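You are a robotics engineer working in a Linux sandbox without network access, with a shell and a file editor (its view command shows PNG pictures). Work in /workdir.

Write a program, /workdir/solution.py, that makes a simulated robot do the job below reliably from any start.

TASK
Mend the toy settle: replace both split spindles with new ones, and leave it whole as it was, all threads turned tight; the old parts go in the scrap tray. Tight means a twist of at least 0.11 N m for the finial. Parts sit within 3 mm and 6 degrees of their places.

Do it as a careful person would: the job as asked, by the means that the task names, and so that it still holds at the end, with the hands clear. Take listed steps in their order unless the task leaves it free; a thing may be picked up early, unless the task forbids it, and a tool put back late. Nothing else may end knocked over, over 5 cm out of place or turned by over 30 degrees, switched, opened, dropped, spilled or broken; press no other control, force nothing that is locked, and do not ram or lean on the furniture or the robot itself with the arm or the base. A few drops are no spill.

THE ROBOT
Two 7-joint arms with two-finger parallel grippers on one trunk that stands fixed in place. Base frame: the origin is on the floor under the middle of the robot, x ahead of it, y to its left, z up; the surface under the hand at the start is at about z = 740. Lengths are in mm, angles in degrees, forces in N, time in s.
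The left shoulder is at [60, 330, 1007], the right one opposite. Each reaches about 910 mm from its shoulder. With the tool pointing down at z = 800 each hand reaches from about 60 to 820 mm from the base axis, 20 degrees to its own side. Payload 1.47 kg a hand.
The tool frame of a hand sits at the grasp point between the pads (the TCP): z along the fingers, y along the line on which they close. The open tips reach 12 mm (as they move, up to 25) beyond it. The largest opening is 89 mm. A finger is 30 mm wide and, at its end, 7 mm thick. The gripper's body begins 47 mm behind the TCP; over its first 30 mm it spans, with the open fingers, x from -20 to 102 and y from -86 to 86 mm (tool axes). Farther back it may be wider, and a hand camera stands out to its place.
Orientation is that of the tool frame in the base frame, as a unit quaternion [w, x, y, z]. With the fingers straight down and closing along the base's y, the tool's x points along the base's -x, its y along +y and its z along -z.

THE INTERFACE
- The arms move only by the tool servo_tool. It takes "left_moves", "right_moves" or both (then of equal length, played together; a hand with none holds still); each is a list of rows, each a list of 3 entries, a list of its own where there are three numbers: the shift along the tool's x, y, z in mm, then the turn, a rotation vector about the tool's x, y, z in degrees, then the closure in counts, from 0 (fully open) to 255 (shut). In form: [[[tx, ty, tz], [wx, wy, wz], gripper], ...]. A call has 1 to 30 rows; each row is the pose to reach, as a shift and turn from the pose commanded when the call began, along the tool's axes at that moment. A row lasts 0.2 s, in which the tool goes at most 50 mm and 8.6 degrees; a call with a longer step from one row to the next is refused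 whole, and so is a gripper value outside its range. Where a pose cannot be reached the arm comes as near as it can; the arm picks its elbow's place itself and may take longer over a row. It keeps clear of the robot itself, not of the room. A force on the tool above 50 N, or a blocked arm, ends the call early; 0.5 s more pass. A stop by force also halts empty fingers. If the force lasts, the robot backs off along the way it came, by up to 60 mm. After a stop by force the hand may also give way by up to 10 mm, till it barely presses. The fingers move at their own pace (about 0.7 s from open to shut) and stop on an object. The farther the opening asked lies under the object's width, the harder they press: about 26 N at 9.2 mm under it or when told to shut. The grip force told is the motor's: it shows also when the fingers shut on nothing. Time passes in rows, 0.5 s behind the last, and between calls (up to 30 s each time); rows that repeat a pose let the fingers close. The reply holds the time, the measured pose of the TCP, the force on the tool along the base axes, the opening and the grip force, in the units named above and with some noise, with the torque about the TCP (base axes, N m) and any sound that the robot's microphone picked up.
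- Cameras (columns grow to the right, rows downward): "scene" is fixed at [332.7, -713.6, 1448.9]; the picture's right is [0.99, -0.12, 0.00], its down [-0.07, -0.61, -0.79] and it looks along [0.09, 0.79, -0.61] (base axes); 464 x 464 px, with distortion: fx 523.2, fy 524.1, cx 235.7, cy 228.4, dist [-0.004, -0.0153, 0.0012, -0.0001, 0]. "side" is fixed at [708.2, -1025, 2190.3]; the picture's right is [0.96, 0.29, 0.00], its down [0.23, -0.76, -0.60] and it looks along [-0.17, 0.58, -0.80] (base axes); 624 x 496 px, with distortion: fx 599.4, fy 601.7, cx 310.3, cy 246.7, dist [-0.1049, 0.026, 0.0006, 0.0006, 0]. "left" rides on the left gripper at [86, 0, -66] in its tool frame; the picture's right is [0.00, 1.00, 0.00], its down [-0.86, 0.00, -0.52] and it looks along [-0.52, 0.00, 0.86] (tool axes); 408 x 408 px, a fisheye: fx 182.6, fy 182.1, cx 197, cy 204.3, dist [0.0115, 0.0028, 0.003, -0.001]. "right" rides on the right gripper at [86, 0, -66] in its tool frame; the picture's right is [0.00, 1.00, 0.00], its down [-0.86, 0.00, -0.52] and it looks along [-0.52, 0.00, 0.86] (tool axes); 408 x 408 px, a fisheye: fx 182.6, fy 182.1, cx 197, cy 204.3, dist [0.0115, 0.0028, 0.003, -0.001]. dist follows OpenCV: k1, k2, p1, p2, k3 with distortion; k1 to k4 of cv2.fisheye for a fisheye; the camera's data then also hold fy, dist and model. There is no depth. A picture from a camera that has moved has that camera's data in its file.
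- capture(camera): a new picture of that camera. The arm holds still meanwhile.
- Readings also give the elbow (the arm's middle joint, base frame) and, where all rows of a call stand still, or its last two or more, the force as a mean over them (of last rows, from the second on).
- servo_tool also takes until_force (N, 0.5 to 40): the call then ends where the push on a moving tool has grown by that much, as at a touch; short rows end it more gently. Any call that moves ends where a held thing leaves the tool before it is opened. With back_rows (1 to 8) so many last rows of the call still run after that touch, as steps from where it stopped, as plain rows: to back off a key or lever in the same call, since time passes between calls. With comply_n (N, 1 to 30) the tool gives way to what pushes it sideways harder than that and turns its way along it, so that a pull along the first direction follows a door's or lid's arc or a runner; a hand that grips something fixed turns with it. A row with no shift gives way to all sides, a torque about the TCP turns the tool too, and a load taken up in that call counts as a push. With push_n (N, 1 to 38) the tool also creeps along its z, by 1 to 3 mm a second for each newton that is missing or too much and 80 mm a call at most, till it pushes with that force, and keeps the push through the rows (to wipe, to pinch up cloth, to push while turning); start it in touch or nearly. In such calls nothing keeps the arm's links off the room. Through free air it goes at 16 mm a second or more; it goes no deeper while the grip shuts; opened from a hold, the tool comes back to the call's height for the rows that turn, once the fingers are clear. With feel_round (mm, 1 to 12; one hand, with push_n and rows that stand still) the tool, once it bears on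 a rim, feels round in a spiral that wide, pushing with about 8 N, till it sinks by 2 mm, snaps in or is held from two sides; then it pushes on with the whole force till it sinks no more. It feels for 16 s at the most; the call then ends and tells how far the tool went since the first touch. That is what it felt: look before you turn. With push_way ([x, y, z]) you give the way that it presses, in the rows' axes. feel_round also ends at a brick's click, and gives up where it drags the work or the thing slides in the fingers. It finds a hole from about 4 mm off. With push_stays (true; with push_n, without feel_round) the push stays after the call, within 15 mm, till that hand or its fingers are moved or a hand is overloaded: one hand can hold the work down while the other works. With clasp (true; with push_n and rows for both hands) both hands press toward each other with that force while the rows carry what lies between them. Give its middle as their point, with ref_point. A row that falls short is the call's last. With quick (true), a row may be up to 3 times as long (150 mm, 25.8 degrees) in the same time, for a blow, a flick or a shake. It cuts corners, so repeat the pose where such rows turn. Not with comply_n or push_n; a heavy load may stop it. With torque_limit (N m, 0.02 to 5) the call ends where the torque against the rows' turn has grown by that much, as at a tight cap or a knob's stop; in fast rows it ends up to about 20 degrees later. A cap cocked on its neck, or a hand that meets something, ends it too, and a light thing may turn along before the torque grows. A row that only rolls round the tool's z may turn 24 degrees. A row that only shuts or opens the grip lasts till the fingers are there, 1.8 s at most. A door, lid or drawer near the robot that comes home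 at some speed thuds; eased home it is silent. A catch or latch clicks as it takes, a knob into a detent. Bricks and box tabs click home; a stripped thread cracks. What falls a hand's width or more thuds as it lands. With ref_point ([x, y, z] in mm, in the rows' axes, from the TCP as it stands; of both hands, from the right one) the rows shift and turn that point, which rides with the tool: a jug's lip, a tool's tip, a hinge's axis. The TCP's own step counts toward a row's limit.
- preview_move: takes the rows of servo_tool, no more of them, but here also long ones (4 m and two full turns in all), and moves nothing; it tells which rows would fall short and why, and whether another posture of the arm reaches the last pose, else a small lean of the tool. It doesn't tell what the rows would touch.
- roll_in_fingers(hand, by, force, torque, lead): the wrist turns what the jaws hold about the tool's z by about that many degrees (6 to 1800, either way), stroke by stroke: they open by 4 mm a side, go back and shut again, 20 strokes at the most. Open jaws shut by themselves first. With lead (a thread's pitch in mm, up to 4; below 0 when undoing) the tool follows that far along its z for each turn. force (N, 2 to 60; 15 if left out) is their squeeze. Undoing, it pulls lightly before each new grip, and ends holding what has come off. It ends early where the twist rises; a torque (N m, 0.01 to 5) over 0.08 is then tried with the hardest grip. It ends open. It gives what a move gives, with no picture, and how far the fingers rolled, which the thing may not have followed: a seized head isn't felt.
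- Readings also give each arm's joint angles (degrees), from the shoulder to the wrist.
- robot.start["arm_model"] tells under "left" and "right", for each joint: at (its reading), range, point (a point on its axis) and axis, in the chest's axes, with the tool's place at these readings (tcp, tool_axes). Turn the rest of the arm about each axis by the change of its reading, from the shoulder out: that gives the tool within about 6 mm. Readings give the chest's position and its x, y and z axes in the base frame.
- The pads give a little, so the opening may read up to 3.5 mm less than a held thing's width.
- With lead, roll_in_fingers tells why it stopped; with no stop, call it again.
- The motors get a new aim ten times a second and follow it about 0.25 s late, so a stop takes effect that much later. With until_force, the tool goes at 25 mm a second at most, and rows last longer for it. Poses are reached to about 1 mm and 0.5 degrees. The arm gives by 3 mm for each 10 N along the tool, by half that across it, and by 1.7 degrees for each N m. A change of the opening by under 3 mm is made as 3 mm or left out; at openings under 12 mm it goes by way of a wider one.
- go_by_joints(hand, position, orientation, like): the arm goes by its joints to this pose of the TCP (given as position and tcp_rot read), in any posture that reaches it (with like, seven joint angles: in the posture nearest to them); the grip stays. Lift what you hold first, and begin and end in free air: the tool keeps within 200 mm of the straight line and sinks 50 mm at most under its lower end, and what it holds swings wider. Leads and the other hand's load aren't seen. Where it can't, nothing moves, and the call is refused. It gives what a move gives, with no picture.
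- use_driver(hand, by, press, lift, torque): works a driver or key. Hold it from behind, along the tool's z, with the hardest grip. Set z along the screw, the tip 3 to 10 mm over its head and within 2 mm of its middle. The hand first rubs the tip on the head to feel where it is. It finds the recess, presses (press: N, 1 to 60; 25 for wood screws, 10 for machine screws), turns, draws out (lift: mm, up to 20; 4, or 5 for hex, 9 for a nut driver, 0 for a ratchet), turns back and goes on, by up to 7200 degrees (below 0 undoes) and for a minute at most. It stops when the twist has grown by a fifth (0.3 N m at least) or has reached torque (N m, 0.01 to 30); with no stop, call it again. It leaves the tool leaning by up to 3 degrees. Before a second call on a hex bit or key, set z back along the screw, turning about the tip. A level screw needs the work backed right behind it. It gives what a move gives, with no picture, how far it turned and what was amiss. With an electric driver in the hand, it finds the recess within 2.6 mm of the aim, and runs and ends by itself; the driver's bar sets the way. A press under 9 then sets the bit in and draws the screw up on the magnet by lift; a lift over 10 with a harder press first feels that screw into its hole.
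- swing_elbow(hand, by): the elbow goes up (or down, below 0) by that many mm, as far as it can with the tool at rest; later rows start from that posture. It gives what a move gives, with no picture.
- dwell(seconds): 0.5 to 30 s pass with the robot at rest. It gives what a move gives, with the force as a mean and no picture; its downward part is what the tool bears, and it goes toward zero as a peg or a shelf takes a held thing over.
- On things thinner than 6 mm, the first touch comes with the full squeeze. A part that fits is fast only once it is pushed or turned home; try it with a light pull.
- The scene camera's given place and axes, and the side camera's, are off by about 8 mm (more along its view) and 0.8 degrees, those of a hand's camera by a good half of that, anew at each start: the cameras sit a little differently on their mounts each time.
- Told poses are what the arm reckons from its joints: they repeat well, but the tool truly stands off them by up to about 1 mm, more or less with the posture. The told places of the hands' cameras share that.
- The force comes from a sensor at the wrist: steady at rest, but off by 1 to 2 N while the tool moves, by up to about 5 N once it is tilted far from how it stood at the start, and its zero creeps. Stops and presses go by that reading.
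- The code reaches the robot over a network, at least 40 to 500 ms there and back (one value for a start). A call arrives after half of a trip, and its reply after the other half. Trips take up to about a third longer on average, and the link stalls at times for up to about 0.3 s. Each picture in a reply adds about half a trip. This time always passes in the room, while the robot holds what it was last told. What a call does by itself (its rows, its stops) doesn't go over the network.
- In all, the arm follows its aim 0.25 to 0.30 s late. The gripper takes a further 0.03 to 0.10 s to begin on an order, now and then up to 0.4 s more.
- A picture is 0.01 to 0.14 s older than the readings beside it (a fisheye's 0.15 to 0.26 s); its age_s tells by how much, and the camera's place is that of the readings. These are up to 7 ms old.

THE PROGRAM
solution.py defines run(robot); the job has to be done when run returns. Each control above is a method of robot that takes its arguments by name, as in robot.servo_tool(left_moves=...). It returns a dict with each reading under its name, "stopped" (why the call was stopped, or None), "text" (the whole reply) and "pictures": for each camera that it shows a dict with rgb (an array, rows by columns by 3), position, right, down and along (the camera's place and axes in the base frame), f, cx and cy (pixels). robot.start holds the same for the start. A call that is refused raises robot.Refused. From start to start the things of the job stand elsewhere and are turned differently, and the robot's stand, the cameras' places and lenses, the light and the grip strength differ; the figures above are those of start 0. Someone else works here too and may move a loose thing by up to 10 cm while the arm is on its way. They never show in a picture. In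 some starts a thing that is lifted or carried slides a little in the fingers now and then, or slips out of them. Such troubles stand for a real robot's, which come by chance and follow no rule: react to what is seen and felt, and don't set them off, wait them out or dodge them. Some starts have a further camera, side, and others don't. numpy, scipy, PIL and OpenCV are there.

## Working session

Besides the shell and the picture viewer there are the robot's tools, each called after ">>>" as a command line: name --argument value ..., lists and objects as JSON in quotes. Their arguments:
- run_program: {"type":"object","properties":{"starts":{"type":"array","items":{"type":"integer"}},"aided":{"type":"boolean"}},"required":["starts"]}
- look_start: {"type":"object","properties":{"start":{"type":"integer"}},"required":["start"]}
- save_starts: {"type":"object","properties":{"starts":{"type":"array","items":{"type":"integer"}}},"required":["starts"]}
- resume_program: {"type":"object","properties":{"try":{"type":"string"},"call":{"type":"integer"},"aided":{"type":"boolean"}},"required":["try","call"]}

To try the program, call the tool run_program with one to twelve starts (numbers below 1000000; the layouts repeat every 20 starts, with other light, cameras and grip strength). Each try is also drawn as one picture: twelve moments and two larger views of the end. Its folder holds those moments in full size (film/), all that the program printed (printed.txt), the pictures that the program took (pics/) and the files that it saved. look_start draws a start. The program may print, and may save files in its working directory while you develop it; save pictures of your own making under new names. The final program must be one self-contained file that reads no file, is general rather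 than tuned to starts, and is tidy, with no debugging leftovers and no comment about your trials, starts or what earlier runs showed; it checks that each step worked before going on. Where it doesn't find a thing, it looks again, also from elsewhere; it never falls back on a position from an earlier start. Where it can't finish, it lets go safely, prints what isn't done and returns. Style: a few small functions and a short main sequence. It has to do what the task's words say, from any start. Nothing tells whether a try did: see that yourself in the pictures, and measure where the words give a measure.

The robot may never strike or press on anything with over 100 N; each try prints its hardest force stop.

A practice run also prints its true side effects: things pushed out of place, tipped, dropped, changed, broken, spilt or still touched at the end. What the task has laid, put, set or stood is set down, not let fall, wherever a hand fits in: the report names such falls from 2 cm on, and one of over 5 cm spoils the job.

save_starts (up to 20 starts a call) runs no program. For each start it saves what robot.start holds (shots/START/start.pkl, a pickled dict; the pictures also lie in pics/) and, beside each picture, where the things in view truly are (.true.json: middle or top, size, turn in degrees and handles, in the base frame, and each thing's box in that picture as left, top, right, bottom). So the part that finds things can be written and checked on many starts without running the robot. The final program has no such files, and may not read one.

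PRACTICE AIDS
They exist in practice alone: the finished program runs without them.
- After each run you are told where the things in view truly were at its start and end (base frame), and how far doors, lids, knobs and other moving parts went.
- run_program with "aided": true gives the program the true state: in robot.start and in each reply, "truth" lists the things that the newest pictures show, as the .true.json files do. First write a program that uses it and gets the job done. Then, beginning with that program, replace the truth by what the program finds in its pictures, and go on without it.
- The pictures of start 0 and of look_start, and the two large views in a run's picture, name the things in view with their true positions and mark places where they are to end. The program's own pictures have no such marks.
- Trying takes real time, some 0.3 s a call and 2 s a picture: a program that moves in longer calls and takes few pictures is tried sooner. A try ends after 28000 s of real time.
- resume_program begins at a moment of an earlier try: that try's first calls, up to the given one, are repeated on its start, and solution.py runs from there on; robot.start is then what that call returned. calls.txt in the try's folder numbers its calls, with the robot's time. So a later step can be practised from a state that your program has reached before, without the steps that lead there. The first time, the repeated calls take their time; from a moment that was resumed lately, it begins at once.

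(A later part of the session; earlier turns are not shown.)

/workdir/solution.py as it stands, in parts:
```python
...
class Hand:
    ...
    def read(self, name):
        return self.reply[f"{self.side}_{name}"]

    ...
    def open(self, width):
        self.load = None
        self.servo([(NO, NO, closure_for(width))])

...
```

>>> run_program --starts '[112,113,114,115,116,117,118,119,124,127,128,131]'

```text
start 112: the program ran to its end; ended at 1015 s after 517 calls; force stops 0; side effects: none; picture: runs/032_start112/film.png
truly, at the start (base frame, mm): toy settle seat middle [410.0, 40.0, 841.0], turned -90.0 degrees; cream spindle middle [446.0, 112.0, 867.0], turned -90.0 degrees; cream spindle middle [509.0, 296.0, 805.0], turned -95.0 degrees; cream spindle middle [446.0, 40.0, 867.0], turned -90.0 degrees; cream spindle middle [446.0, 4.0, 867.0], turned -90.0 degrees; cream spindle middle [505.0, 247.0, 805.0], turned -95.0 degrees; crest rail middle [446.0, 40.0, 928.0], turned -90.0 degrees; finial middle [446.0, 148.0, 950.0], turned -90.0 degrees; finial middle [446.0, -68.0, 950.0], turned -90.0 degrees; split spindle middle [446.0, 76.0, 867.0], turned -90.0 degrees; split spindle middle [446.0, -32.0, 867.0], turned -90.0 degrees; scrap top [519.0, -217.0, 745.0], turned -68.0 degrees; stubby wax brush middle [315.0, -300.0, 783.0], turned -90.0 degrees; scrap tray middle [519.0, -217.0, 755.0], turned -68.0 degrees; brown wax pot middle [355.0, -360.0, 766.0], turned -90.0 degrees; wax pot lid middle [270.0, -360.0, 746.0], turned -90.0 degrees
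truly, at the end (base frame, mm): toy settle seat middle [416.0, 40.0, 841.0], turned -90.0 degrees; cream spindle middle [452.0, 112.0, 867.0], turned -90.0 degrees; cream spindle middle [452.0, -32.0, 867.0], turned -90.0 degrees; cream spindle middle [451.0, 41.0, 867.0], turned -90.0 degrees; cream spindle middle [452.0, 5.0, 867.0], turned -90.0 degrees; cream spindle middle [452.0, 76.0, 867.0], turned -89.0 degrees; crest rail middle [451.0, 40.0, 928.0], turned -90.0 degrees; finial middle [452.0, 148.0, 950.0], turned 22.0 degrees; finial middle [452.0, -68.0, 950.0], turned 22.0 degrees; split spindle middle [509.0, -197.0, 752.0], turned -67.0 degrees; split spindle middle [521.0, -232.0, 753.0], turned -68.0 degrees; scrap top [519.0, -217.0, 745.0], turned -68.0 degrees; stubby wax brush middle [315.0, -300.0, 783.0], turned -90.0 degrees; brown wax pot middle [355.0, -360.0, 766.0], turned -90.0 degrees; spindle block middle [507.0, 272.0, 753.0], turned -95.0 degrees; white wax pot middle [355.0, -440.0, 766.0], turned -90.0 degrees
The settle is mended.

start 113: the program ran to its end; ended at 919 s after 484 calls; force stops 0; side effects: none; picture: runs/032_start113/film.png
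truly, at the start (base frame, mm): toy settle seat middle [410.0, 140.0, 841.0], turned -90.0 degrees; cream spindle middle [446.0, 212.0, 867.0], turned -90.0 degrees; cream spindle middle [530.0, 383.0, 805.0], turned -85.0 degrees; cream spindle middle [446.0, 140.0, 867.0], turned -90.0 degrees; cream spindle middle [446.0, 104.0, 867.0], turned -90.0 degrees; cream spindle middle [535.0, 334.0, 805.0], turned -85.0 degrees; crest rail middle [446.0, 140.0, 928.0], turned -90.0 degrees; finial middle [446.0, 248.0, 950.0], turned -90.0 degrees; finial middle [446.0, 32.0, 950.0], turned -90.0 degrees; split spindle middle [446.0, 176.0, 867.0], turned -90.0 degrees; split spindle middle [446.0, 68.0, 867.0], turned -90.0 degrees; scrap top [563.0, -140.0, 745.0], turned -101.0 degrees; stubby wax brush middle [315.0, -200.0, 783.0], turned -90.0 degrees
truly, at the end (base frame, mm): toy settle seat middle [411.0, 140.0, 841.0], turned -91.0 degrees; cream spindle middle [448.0, 211.0, 867.0], turned -91.0 degrees; cream spindle middle [446.0, 67.0, 867.0], turned -91.0 degrees; cream spindle middle [447.0, 139.0, 867.0], turned -90.0 degrees; cream spindle middle [446.0, 103.0, 867.0], turned -91.0 degrees; cream spindle middle [447.0, 175.0, 867.0], turned -90.0 degrees; crest rail middle [447.0, 139.0, 928.0], turned -91.0 degrees; finial middle [448.0, 247.0, 950.0], turned 22.0 degrees; finial middle [445.0, 31.0, 950.0], turned 21.0 degrees; split spindle middle [561.0, -122.0, 753.0], turned -100.0 degrees; split spindle middle [555.0, -156.0, 753.0], turned -101.0 degrees; scrap top [563.0, -140.0, 745.0], turned -101.0 degrees; stubby wax brush middle [315.0, -200.0, 783.0], turned -90.0 degrees; brown wax pot middle [355.0, -260.0, 766.0], turned -90.0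 degrees; white wax pot middle [355.0, -340.0, 766.0], turned -90.0 degrees; spindle block middle [532.0, 359.0, 753.0], turned -85.0 degrees
The settle is mended.

start 114: the program ran to its end; ended at 849 s after 483 calls; force stops 0; side effects: none; picture: runs/032_start114/film.png
truly, at the start (base frame, mm): toy settle seat middle [410.0, 40.0, 841.0], turned -90.0 degrees; cream spindle middle [446.0, 112.0, 867.0], turned -90.0 degrees; cream spindle middle [522.0, 272.0, 805.0], turned -86.0 degrees; cream spindle middle [446.0, 40.0, 867.0], turned -90.0 degrees; cream spindle middle [446.0, 4.0, 867.0], turned -90.0 degrees; cream spindle middle [526.0, 222.0, 805.0], turned -86.0 degrees; crest rail middle [446.0, 40.0, 928.0], turned -90.0 degrees; finial middle [446.0, 148.0, 950.0], turned -90.0 degrees; finial middle [446.0, -68.0, 950.0], turned -90.0 degrees; split spindle middle [446.0, 76.0, 867.0], turned -90.0 degrees; split spindle middle [446.0, -32.0, 867.0], turned -90.0 degrees; scrap top [516.0, -246.0, 745.0], turned -113.0 degrees
truly, at the end (base frame, mm): toy settle seat middle [412.0, 40.0, 841.0], turned -90.0 degrees; cream spindle middle [448.0, 111.0, 867.0], turned -90.0 degrees; cream spindle middle [447.0, -33.0, 867.0], turned -90.0 degrees; cream spindle middle [448.0, 40.0, 867.0], turned -90.0 degrees; cream spindle middle [448.0, 4.0, 867.0], turned -90.0 degrees; cream spindle middle [448.0, 75.0, 867.0], turned -90.0 degrees; crest rail middle [448.0, 40.0, 928.0], turned -90.0 degrees; finial middle [449.0, 147.0, 950.0], turned 17.0 degrees; finial middle [447.0, -69.0, 950.0], turned 19.0 degrees; split spindle middle [517.0, -235.0, 752.0], turned -113.0 degrees; split spindle middle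 [505.0, -264.0, 753.0], turned -112.0 degrees; scrap top [516.0, -246.0, 745.0], turned -113.0 degrees; stubby wax brush middle [315.0, -300.0, 783.0], turned -90.0 degrees; brown wax pot middle [355.0, -360.0, 766.0], turned -90.0 degrees; white wax pot middle [355.0, -440.0, 766.0], turned -90.0 degrees; spindle block middle [524.0, 247.0, 753.0], turned -86.0 degrees
The settle is mended.

start 115: the program ran to its end; ended at 1022 s after 545 calls; force stops 0; side effects: none; picture: runs/032_start115/film.png
truly, at the start (base frame, mm): toy settle seat middle [410.0, 40.0, 841.0], turned -90.0 degrees; cream spindle middle [446.0, 112.0, 867.0], turned -90.0 degrees; cream spindle middle [527.0, 268.0, 805.0], turned -84.0 degrees; cream spindle middle [446.0, 40.0, 867.0], turned -90.0 degrees; cream spindle middle [446.0, 4.0, 867.0], turned -90.0 degrees; cream spindle middle [532.0, 218.0, 805.0], turned -84.0 degrees; crest rail middle [446.0, 40.0, 928.0], turned -90.0 degrees; finial middle [446.0, 148.0, 950.0], turned -90.0 degrees; finial middle [446.0, -68.0, 950.0], turned -90.0 degrees; split spindle middle [446.0, 76.0, 867.0], turned -90.0 degrees; split spindle middle [446.0, -32.0, 867.0], turned -90.0 degrees; scrap top [523.0, -222.0, 745.0], turned -65.0 degrees
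truly, at the end (base frame, mm): toy settle seat middle [411.0, 43.0, 841.0], turned -89.0 degrees; cream spindle middle [446.0, 116.0, 867.0], turned -89.0 degrees; cream spindle middle [448.0, -28.0, 867.0], turned -90.0 degrees; cream spindle middle [447.0, 44.0, 867.0], turned -89.0 degrees; cream spindle middle [447.0, 8.0, 867.0], turned -89.0 degrees; cream spindle middle [446.0, 80.0, 867.0], turned -89.0 degrees; crest rail middle [447.0, 44.0, 928.0], turned -89.0 degrees; finial middle [445.0, 152.0, 950.0], turned 30.0 degrees; finial middle [448.0, -64.0, 950.0], turned 22.0 degrees; split spindle middle [514.0, -210.0, 753.0], turned -66.0 degrees; split spindle middle [528.0, -240.0, 753.0], turned -67.0 degrees; scrap top [523.0, -222.0, 745.0], turned -65.0 degrees; stubby wax brush middle [315.0, -300.0, 783.0], turned -90.0 degrees; brown wax pot middle [355.0, -360.0, 766.0], turned -90.0 degrees; white wax pot middle [355.0, -440.0, 766.0], turned -90.0 degrees; spindle block middle [529.0, 243.0, 753.0], turned -84.0 degrees
The settle is mended.

start 116: the program ran to its end; ended at 870 s after 506 calls; force stops 0; side effects: none; picture: runs/032_start116/film.png
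truly, at the start (base frame, mm): toy settle seat middle [410.0, 40.0, 841.0], turned -90.0 degrees; cream spindle middle [446.0, 112.0, 867.0], turned -90.0 degrees; cream spindle middle [523.0, 293.0, 805.0], turned -89.0 degrees; cream spindle middle [446.0, 40.0, 867.0], turned -90.0 degrees; cream spindle middle [446.0, 4.0, 867.0], turned -90.0 degrees; cream spindle middle [523.0, 243.0, 805.0], turned -89.0 degrees; crest rail middle [446.0, 40.0, 928.0], turned -90.0 degrees; finial middle [446.0, 148.0, 950.0], turned -90.0 degrees; finial middle [446.0, -68.0, 950.0], turned -90.0 degrees; split spindle middle [446.0, 76.0, 867.0], turned -90.0 degrees; split spindle middle [446.0, -32.0, 867.0], turned -90.0 degrees; scrap top [549.0, -211.0, 745.0], turned -78.0 degrees; stubby wax brush middle [315.0, -300.0, 783.0], turned -90.0 degrees; spindle block middle [523.0, 268.0, 753.0], turned -89.0 degrees; scrap tray middle [549.0, -211.0, 755.0], turned -78.0 degrees; brown wax pot middle [355.0, -360.0, 766.0], turned -90.0 degrees
truly, at the end (base frame, mm): toy settle seat middle [411.0, 41.0, 841.0], turned -91.0 degrees; cream spindle middle [448.0, 112.0, 867.0], turned -91.0 degrees; cream spindle middle [445.0, -32.0, 867.0], turned -91.0 degrees; cream spindle middle [446.0, 40.0, 867.0], turned -91.0 degrees; cream spindle middle [446.0, 4.0, 867.0], turned -91.0 degrees; cream spindle middle [447.0, 76.0, 867.0], turned -91.0 degrees; crest rail middle [446.0, 40.0, 928.0], turned -91.0 degrees; finial middle [448.0, 148.0, 950.0], turned 25.0 degrees; finial middle [445.0, -68.0, 950.0], turned 24.0 degrees; split spindle middle [542.0, -198.0, 753.0], turned -79.0 degrees; split spindle middle [549.0, -226.0, 752.0], turned -78.0 degrees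; scrap top [549.0, -211.0, 745.0], turned -78.0 degrees; stubby wax brush middle [315.0, -300.0, 783.0], turned -90.0 degrees; brown wax pot middle [355.0, -360.0, 766.0], turned -90.0 degrees; white wax pot middle [355.0, -440.0, 766.0], turned -90.0 degrees; spindle block middle [522.0, 268.0, 753.0], turned -89.0 degrees
Setback: the rail does not go down.
The settle is mended.

start 117: the program ran to its end; ended at 972 s after 481 calls; force stops 0; side effects: none; picture: runs/032_start117/film.png
truly, at the start (base frame, mm): toy settle seat middle [460.0, 140.0, 841.0], turned -90.0 degrees; cream spindle middle [496.0, 212.0, 867.0], turned -90.0 degrees; cream spindle middle [540.0, 395.0, 805.0], turned -90.0 degrees; cream spindle middle [496.0, 140.0, 867.0], turned -90.0 degrees; cream spindle middle [496.0, 104.0, 867.0], turned -90.0 degrees; cream spindle middle [540.0, 345.0, 805.0], turned -90.0 degrees; crest rail middle [496.0, 140.0, 928.0], turned -90.0 degrees; finial middle [496.0, 248.0, 950.0], turned -90.0 degrees; finial middle [496.0, 32.0, 950.0], turned -90.0 degrees; split spindle middle [496.0, 176.0, 867.0], turned -90.0 degrees; split spindle middle [496.0, 68.0, 867.0], turned -90.0 degrees; scrap top [606.0, -134.0, 745.0], turned -55.0 degrees
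truly, at the end (base frame, mm): toy settle seat middle [463.0, 142.0, 841.0], turned -90.0 degrees; cream spindle middle [498.0, 214.0, 867.0], turned -90.0 degrees; cream spindle middle [499.0, 70.0, 867.0], turned -90.0 degrees; cream spindle middle [499.0, 142.0, 867.0], turned -90.0 degrees; cream spindle middle [499.0, 106.0, 867.0], turned -90.0 degrees; cream spindle middle [499.0, 178.0, 867.0], turned -90.0 degrees; crest rail middle [499.0, 142.0, 928.0], turned -89.0 degrees; finial middle [498.0, 250.0, 950.0], turned 27.0 degrees; finial middle [499.0, 34.0, 950.0], turned 26.0 degrees; split spindle middle [599.0, -126.0, 752.0], turned -55.0 degrees; split spindle middle [614.0, -149.0, 753.0], turned -55.0 degrees; scrap top [606.0, -134.0, 745.0], turned -55.0 degrees; stubby wax brush middle [365.0, -200.0, 783.0], turned -90.0 degrees; brown wax pot middle [405.0, -260.0, 766.0], turned -90.0 degrees; spindle block middle [540.0, 370.0, 753.0], turned -90.0 degrees; white wax pot middle [405.0, -340.0, 766.0], turned -90.0 degrees
The settle is mended.

start 118: the program ran to its end; ended at 905 s after 489 calls; force stops 0; side effects: none; picture: runs/032_start118/film.png
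truly, at the start (base frame, mm): toy settle seat middle [410.0, 90.0, 841.0], turned -90.0 degrees; cream spindle middle [446.0, 162.0, 867.0], turned -90.0 degrees; cream spindle middle [513.0, 346.0, 805.0], turned -91.0 degrees; cream spindle middle [446.0, 90.0, 867.0], turned -90.0 degrees; cream spindle middle [446.0, 54.0, 867.0], turned -90.0 degrees; cream spindle middle [512.0, 296.0, 805.0], turned -91.0 degrees; crest rail middle [446.0, 90.0, 928.0], turned -90.0 degrees; finial middle [446.0, 198.0, 950.0], turned -90.0 degrees; finial middle [446.0, -18.0, 950.0], turned -90.0 degrees; split spindle middle [446.0, 126.0, 867.0], turned -90.0 degrees; split spindle middle [446.0, 18.0, 867.0], turned -90.0 degrees; scrap top [498.0, -167.0, 745.0], turned -94.0 degrees; scrap tray middle [498.0, -167.0, 755.0], turned -94.0 degrees; stubby wax brush middle [315.0, -250.0, 783.0], turned -90.0 degrees
truly, at the end (base frame, mm): toy settle seat middle [411.0, 89.0, 841.0], turned -90.0 degrees; cream spindle middle [448.0, 160.0, 867.0], turned -90.0 degrees; cream spindle middle [447.0, 17.0, 867.0], turned -91.0 degrees; cream spindle middle [447.0, 89.0, 867.0], turned -90.0 degrees; cream spindle middle [447.0, 53.0, 867.0], turned -90.0 degrees; cream spindle middle [448.0, 124.0, 867.0], turned -90.0 degrees; crest rail middle [447.0, 88.0, 928.0], turned -90.0 degrees; finial middle [448.0, 197.0, 950.0], turned 22.0 degrees; finial middle [447.0, -19.0, 950.0], turned 22.0 degrees; split spindle middle [495.0, -157.0, 752.0], turned -95.0 degrees; split spindle middle [494.0, -181.0, 752.0], turned -94.0 degrees; scrap top [498.0, -167.0, 745.0], turned -94.0 degrees; stubby wax brush middle [315.0, -250.0, 783.0], turned -90.0 degrees;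 brown wax pot middle [355.0, -310.0, 766.0], turned -90.0 degrees; white wax pot middle [355.0, -390.0, 766.0], turned -90.0 degrees; spindle block middle [512.0, 321.0, 753.0], turned -92.0 degrees
The settle is mended.

start 119: the program ran to its end; ended at 896 s after 484 calls; force stops 0; side effects: none; picture: runs/032_start119/film.png
truly, at the start (base frame, mm): toy settle seat middle [410.0, 40.0, 841.0], turned -90.0 degrees; cream spindle middle [446.0, 112.0, 867.0], turned -90.0 degrees; cream spindle middle [515.0, 293.0, 805.0], turned -83.0 degrees; cream spindle middle [446.0, 40.0, 867.0], turned -90.0 degrees; cream spindle middle [446.0, 4.0, 867.0], turned -90.0 degrees; cream spindle middle [522.0, 243.0, 805.0], turned -83.0 degrees; crest rail middle [446.0, 40.0, 928.0], turned -90.0 degrees; finial middle [446.0, 148.0, 950.0], turned -90.0 degrees; finial middle [446.0, -68.0, 950.0], turned -90.0 degrees; split spindle middle [446.0, 76.0, 867.0], turned -90.0 degrees; split spindle middle [446.0, -32.0, 867.0], turned -90.0 degrees; scrap top [495.0, -228.0, 745.0], turned -84.0 degrees; spindle block middle [519.0, 268.0, 753.0], turned -83.0 degrees
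truly, at the end (base frame, mm): toy settle seat middle [410.0, 44.0, 841.0], turned -90.0 degrees; cream spindle middle [446.0, 115.0, 867.0], turned -90.0 degrees; cream spindle middle [447.0, -29.0, 867.0], turned -93.0 degrees; cream spindle middle [446.0, 43.0, 867.0], turned -90.0 degrees; cream spindle middle [446.0, 8.0, 867.0], turned -87.0 degrees; cream spindle middle [446.0, 80.0, 867.0], turned -90.0 degrees; crest rail middle [446.0, 44.0, 928.0], turned -90.0 degrees; finial middle [446.0, 152.0, 950.0], turned 24.0 degrees; finial middle [446.0, -64.0, 950.0], turned 17.0 degrees; split spindle middle [490.0, -211.0, 753.0], turned -84.0 degrees; split spindle middle [494.0, -248.0, 753.0], turned -84.0 degrees; scrap top [495.0, -228.0, 745.0], turned -84.0 degrees; stubby wax brush middle [315.0, -300.0, 783.0], turned -90.0 degrees; brown wax pot middle [355.0, -360.0, 766.0], turned -90.0 degrees; white wax pot middle [355.0, -440.0, 766.0], turned -90.0 degrees; spindle block middle [519.0, 268.0, 753.0], turned -83.0 degrees
The settle is mended.

start 124: the program ran to its end; ended at 989 s after 490 calls; force stops 0; side effects: none; picture: runs/032_start124/film.png
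truly, at the start (base frame, mm): toy settle seat middle [460.0, 40.0, 841.0], turned -90.0 degrees; cream spindle middle [496.0, 112.0, 867.0], turned -90.0 degrees; cream spindle middle [560.0, 299.0, 805.0], turned -81.0 degrees; cream spindle middle [496.0, 40.0, 867.0], turned -90.0 degrees; cream spindle middle [496.0, 4.0, 867.0], turned -90.0 degrees; cream spindle middle [568.0, 250.0, 805.0], turned -81.0 degrees; crest rail middle [496.0, 40.0, 928.0], turned -90.0 degrees; finial middle [496.0, 148.0, 950.0], turned -90.0 degrees; finial middle [496.0, -68.0, 950.0], turned -90.0 degrees; split spindle middle [496.0, 76.0, 867.0], turned -90.0 degrees; split spindle middle [496.0, -32.0, 867.0], turned -90.0 degrees; scrap top [614.0, -244.0, 745.0], turned -97.0 degrees
truly, at the end (base frame, mm): toy settle seat middle [461.0, 39.0, 841.0], turned -90.0 degrees; cream spindle middle [498.0, 111.0, 867.0], turned -90.0 degrees; cream spindle middle [497.0, -32.0, 867.0], turned -90.0 degrees; cream spindle middle [497.0, 39.0, 867.0], turned -90.0 degrees; cream spindle middle [497.0, 4.0, 867.0], turned -90.0 degrees; cream spindle middle [498.0, 76.0, 867.0], turned -90.0 degrees; crest rail middle [497.0, 39.0, 928.0], turned -90.0 degrees; finial middle [498.0, 147.0, 950.0], turned 23.0 degrees; finial middle [497.0, -69.0, 950.0], turned 20.0 degrees; split spindle middle [614.0, -225.0, 753.0], turned -96.0 degrees; split spindle middle [609.0, -258.0, 753.0], turned -97.0 degrees; scrap top [614.0, -244.0, 745.0], turned -97.0 degrees; stubby wax brush middle [365.0, -300.0, 783.0], turned -90.0 degrees; brown wax pot middle [405.0, -360.0, 766.0], turned -90.0 degrees; white wax pot middle [405.0, -440.0, 766.0], turned -90.0 degrees; spindle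 block middle [564.0, 274.0, 753.0], turned -81.0 degrees
The settle is mended.

start 127: the program ran to its end; ended at 953 s after 494 calls; force stops 0; side effects: none; picture: runs/032_start127/film.png
truly, at the start (base frame, mm): toy settle seat middle [460.0, 40.0, 841.0], turned -90.0 degrees; cream spindle middle [496.0, 112.0, 867.0], turned -90.0 degrees; cream spindle middle [540.0, 295.0, 805.0], turned -90.0 degrees; cream spindle middle [496.0, 40.0, 867.0], turned -90.0 degrees; cream spindle middle [496.0, 4.0, 867.0], turned -90.0 degrees; cream spindle middle [540.0, 245.0, 805.0], turned -90.0 degrees; crest rail middle [496.0, 40.0, 928.0], turned -90.0 degrees; finial middle [496.0, 148.0, 950.0], turned -90.0 degrees; finial middle [496.0, -68.0, 950.0], turned -90.0 degrees; split spindle middle [496.0, 76.0, 867.0], turned -90.0 degrees; split spindle middle [496.0, -32.0, 867.0], turned -90.0 degrees; scrap top [558.0, -252.0, 745.0], turned -97.0 degrees
truly, at the end (base frame, mm): toy settle seat middle [462.0, 38.0, 841.0], turned -91.0 degrees; cream spindle middle [499.0, 110.0, 867.0], turned -91.0 degrees; cream spindle middle [497.0, -34.0, 867.0], turned -91.0 degrees; cream spindle middle [498.0, 38.0, 867.0], turned -91.0 degrees; cream spindle middle [497.0, 2.0, 867.0], turned -91.0 degrees; cream spindle middle [498.0, 74.0, 867.0], turned -91.0 degrees; crest rail middle [497.0, 38.0, 928.0], turned -91.0 degrees; finial middle [500.0, 146.0, 950.0], turned 22.0 degrees; finial middle [496.0, -70.0, 950.0], turned 22.0 degrees; split spindle middle [557.0, -235.0, 753.0], turned -96.0 degrees; split spindle middle [553.0, -267.0, 753.0], turned -96.0 degrees; scrap top [558.0, -252.0, 745.0], turned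 -97.0 degrees; stubby wax brush middle [365.0, -300.0, 783.0], turned -90.0 degrees; brown wax pot middle [405.0, -360.0, 766.0], turned -90.0 degrees; spindle block middle [540.0, 270.0, 753.0], turned -90.0 degrees; white wax pot middle [405.0, -440.0, 766.0], turned -90.0 degrees
Setback: the finial does not take the thread.
The settle is mended.

start 128: the program ran to its end; ended at 843 s after 483 calls; force stops 0; side effects: none; picture: runs/032_start128/film.png
truly, at the start (base frame, mm): toy settle seat middle [510.0, 40.0, 841.0], turned -90.0 degrees; cream spindle middle [546.0, 112.0, 867.0], turned -90.0 degrees; cream spindle middle [590.0, 295.0, 805.0], turned -90.0 degrees; cream spindle middle [546.0, 40.0, 867.0], turned -90.0 degrees; cream spindle middle [546.0, 4.0, 867.0], turned -90.0 degrees; cream spindle middle [590.0, 245.0, 805.0], turned -90.0 degrees; crest rail middle [546.0, 40.0, 928.0], turned -90.0 degrees; finial middle [546.0, 148.0, 950.0], turned -90.0 degrees; finial middle [546.0, -68.0, 950.0], turned -90.0 degrees; split spindle middle [546.0, 76.0, 867.0], turned -90.0 degrees; split spindle middle [546.0, -32.0, 867.0], turned -90.0 degrees; scrap top [675.0, -228.0, 745.0], turned -103.0 degrees; stubby wax brush middle [415.0, -300.0, 783.0], turned -90.0 degrees; spindle block middle [590.0, 270.0, 753.0], turned -90.0 degrees
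truly, at the end (base frame, mm): toy settle seat middle [509.0, 39.0, 841.0], turned -90.0 degrees; cream spindle middle [546.0, 110.0, 867.0], turned -90.0 degrees; cream spindle middle [545.0, -34.0, 867.0], turned -90.0 degrees; cream spindle middle [545.0, 39.0, 867.0], turned -90.0 degrees; cream spindle middle [545.0, 3.0, 867.0], turned -90.0 degrees; cream spindle middle [546.0, 74.0, 867.0], turned -90.0 degrees; crest rail middle [545.0, 38.0, 928.0], turned -90.0 degrees; finial middle [546.0, 147.0, 950.0], turned 17.0 degrees; finial middle [545.0, -69.0, 950.0], turned 20.0 degrees; split spindle middle [675.0, -210.0, 753.0], turned -102.0 degrees; split spindle middle [668.0, -243.0, 753.0], turned -103.0 degrees; scrap top [675.0, -228.0, 745.0], turned -103.0 degrees; stubby wax brush middle [415.0, -300.0, 783.0], turned -90.0 degrees; brown wax pot middle [455.0, -360.0, 766.0], turned -90.0 degrees; spindle block middle [590.0, 270.0, 753.0], turned -90.0 degrees; white wax pot middle [455.0, -440.0, 766.0], turned -90.0 degrees
The settle is mended.

start 131: the program ran to its end; ended at 852 s after 479 calls; force stops 0; side effects: none; picture: runs/032_start131/film.png
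truly, at the start (base frame, mm): toy settle seat middle [410.0, 140.0, 841.0], turned -90.0 degrees; cream spindle middle [446.0, 212.0, 867.0], turned -90.0 degrees; cream spindle middle [502.0, 401.0, 805.0], turned -96.0 degrees; cream spindle middle [446.0, 140.0, 867.0], turned -90.0 degrees; cream spindle middle [446.0, 104.0, 867.0], turned -90.0 degrees; cream spindle middle [497.0, 351.0, 805.0], turned -96.0 degrees; crest rail middle [446.0, 140.0, 928.0], turned -90.0 degrees; finial middle [446.0, 248.0, 950.0], turned -90.0 degrees; finial middle [446.0, 32.0, 950.0], turned -90.0 degrees; split spindle middle [446.0, 176.0, 867.0], turned -90.0 degrees; split spindle middle [446.0, 68.0, 867.0], turned -90.0 degrees; scrap top [565.0, -113.0, 745.0], turned -89.0 degrees; stubby wax brush middle [315.0, -200.0, 783.0], turned -90.0 degrees; brown wax pot middle [355.0, -260.0, 766.0], turned -90.0 degrees
truly, at the end (base frame, mm): toy settle seat middle [411.0, 138.0, 841.0], turned -90.0 degrees; cream spindle middle [447.0, 210.0, 867.0], turned -90.0 degrees; cream spindle middle [446.0, 66.0, 867.0], turned -91.0 degrees; cream spindle middle [447.0, 138.0, 867.0], turned -90.0 degrees; cream spindle middle [447.0, 102.0, 867.0], turned -90.0 degrees; cream spindle middle [447.0, 174.0, 867.0], turned -90.0 degrees; crest rail middle [446.0, 138.0, 928.0], turned -90.0 degrees; finial middle [448.0, 246.0, 950.0], turned 25.0 degrees; finial middle [446.0, 30.0, 950.0], turned 26.0 degrees; split spindle middle [560.0, -104.0, 752.0], turned -91.0 degrees; split spindle middle [561.0, -130.0, 753.0], turned -91.0 degrees; scrap top [565.0, -113.0, 745.0], turned -89.0 degrees; stubby wax brush middle [315.0, -200.0, 783.0], turned -90.0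 degrees; brown wax pot middle [355.0, -260.0, 766.0], turned -90.0 degrees; spindle block middle [499.0, 376.0, 753.0], turned -96.0 degrees; white wax pot middle [355.0, -340.0, 766.0], turned -90.0 degrees
The settle is mended.
```

```bash
cd /workdir/runs; cp ../solution.py ../dev/final_a.py; ls 032_start116 032_start116/pics | tail -8; python3 - <<'EOF'
import glob
from PIL import Image
ims=[]
for s in (112,116,127,131):
    f=sorted(glob.glob(f'/workdir/runs/032_start{s}/pics/*left.png'))[-1]
    ims.append(Image.open(f).convert('RGB').crop((60,60,340,340)).resize((420,420)))
W=Image.new('RGB',(840,840))
for i,m in enumerate(ims): W.paste(m,(420*(i%2),420*(i//2)))
W.save('/workdir/v/a.png')
EOF
```

```text
516_left.json
516_left.png
521_right.json
521_right.png
524_right.json
524_right.png
556_left.json
556_left.png
```

View /workdir/v/a.png

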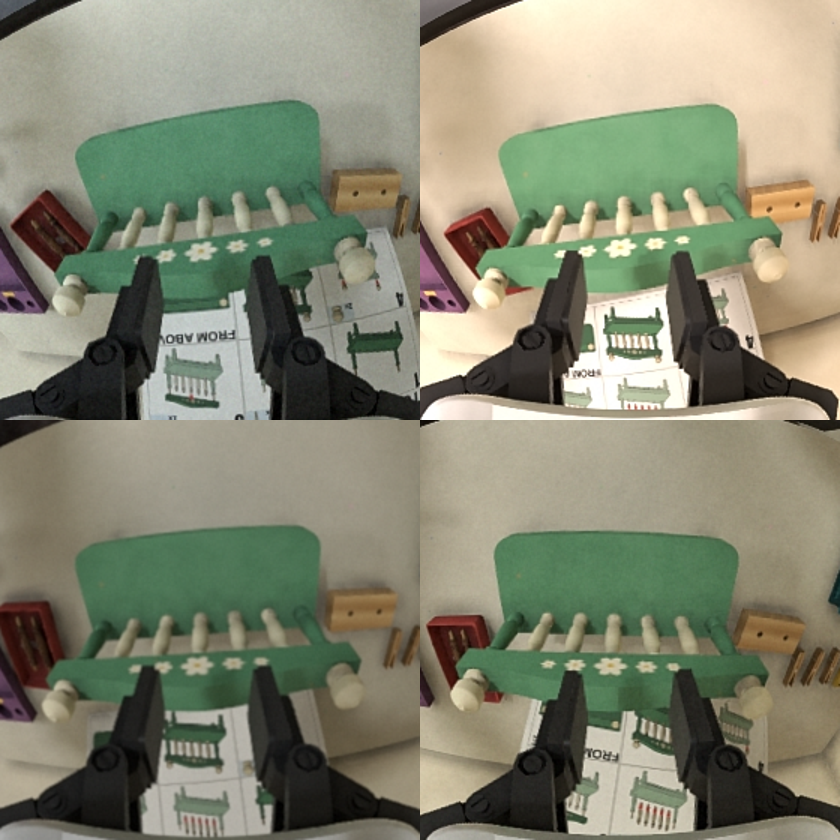

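```bash
cd /workdir && cmp solution.py dev/final_a.py && echo same && wc -l solution.py && python3 -c "import ast;ast.parse(open('solution.py').read());print('ok')" && grep -n "open(\|truth\|imwrite\|pickle" solution.py | head; ls runs | tail -5
```

```text
same
1394 solution.py
ok
275:    def open(self, width):
785:        hand.open(hand.read("gripper_width") + 14)
795:    hand.open(hand.load.opening)
940:                hand.open(hand.read("gripper_width") + 14)
950:                hand.open(hand.load.opening)
952:            hand.open(60)
996:            hand.open(40)
1020:            hand.open(40)
1050:        hand.open(FINIAL.opening)
1075:                hand.open(40)
032_start119
032_start124
032_start127
032_start128
032_start131
```

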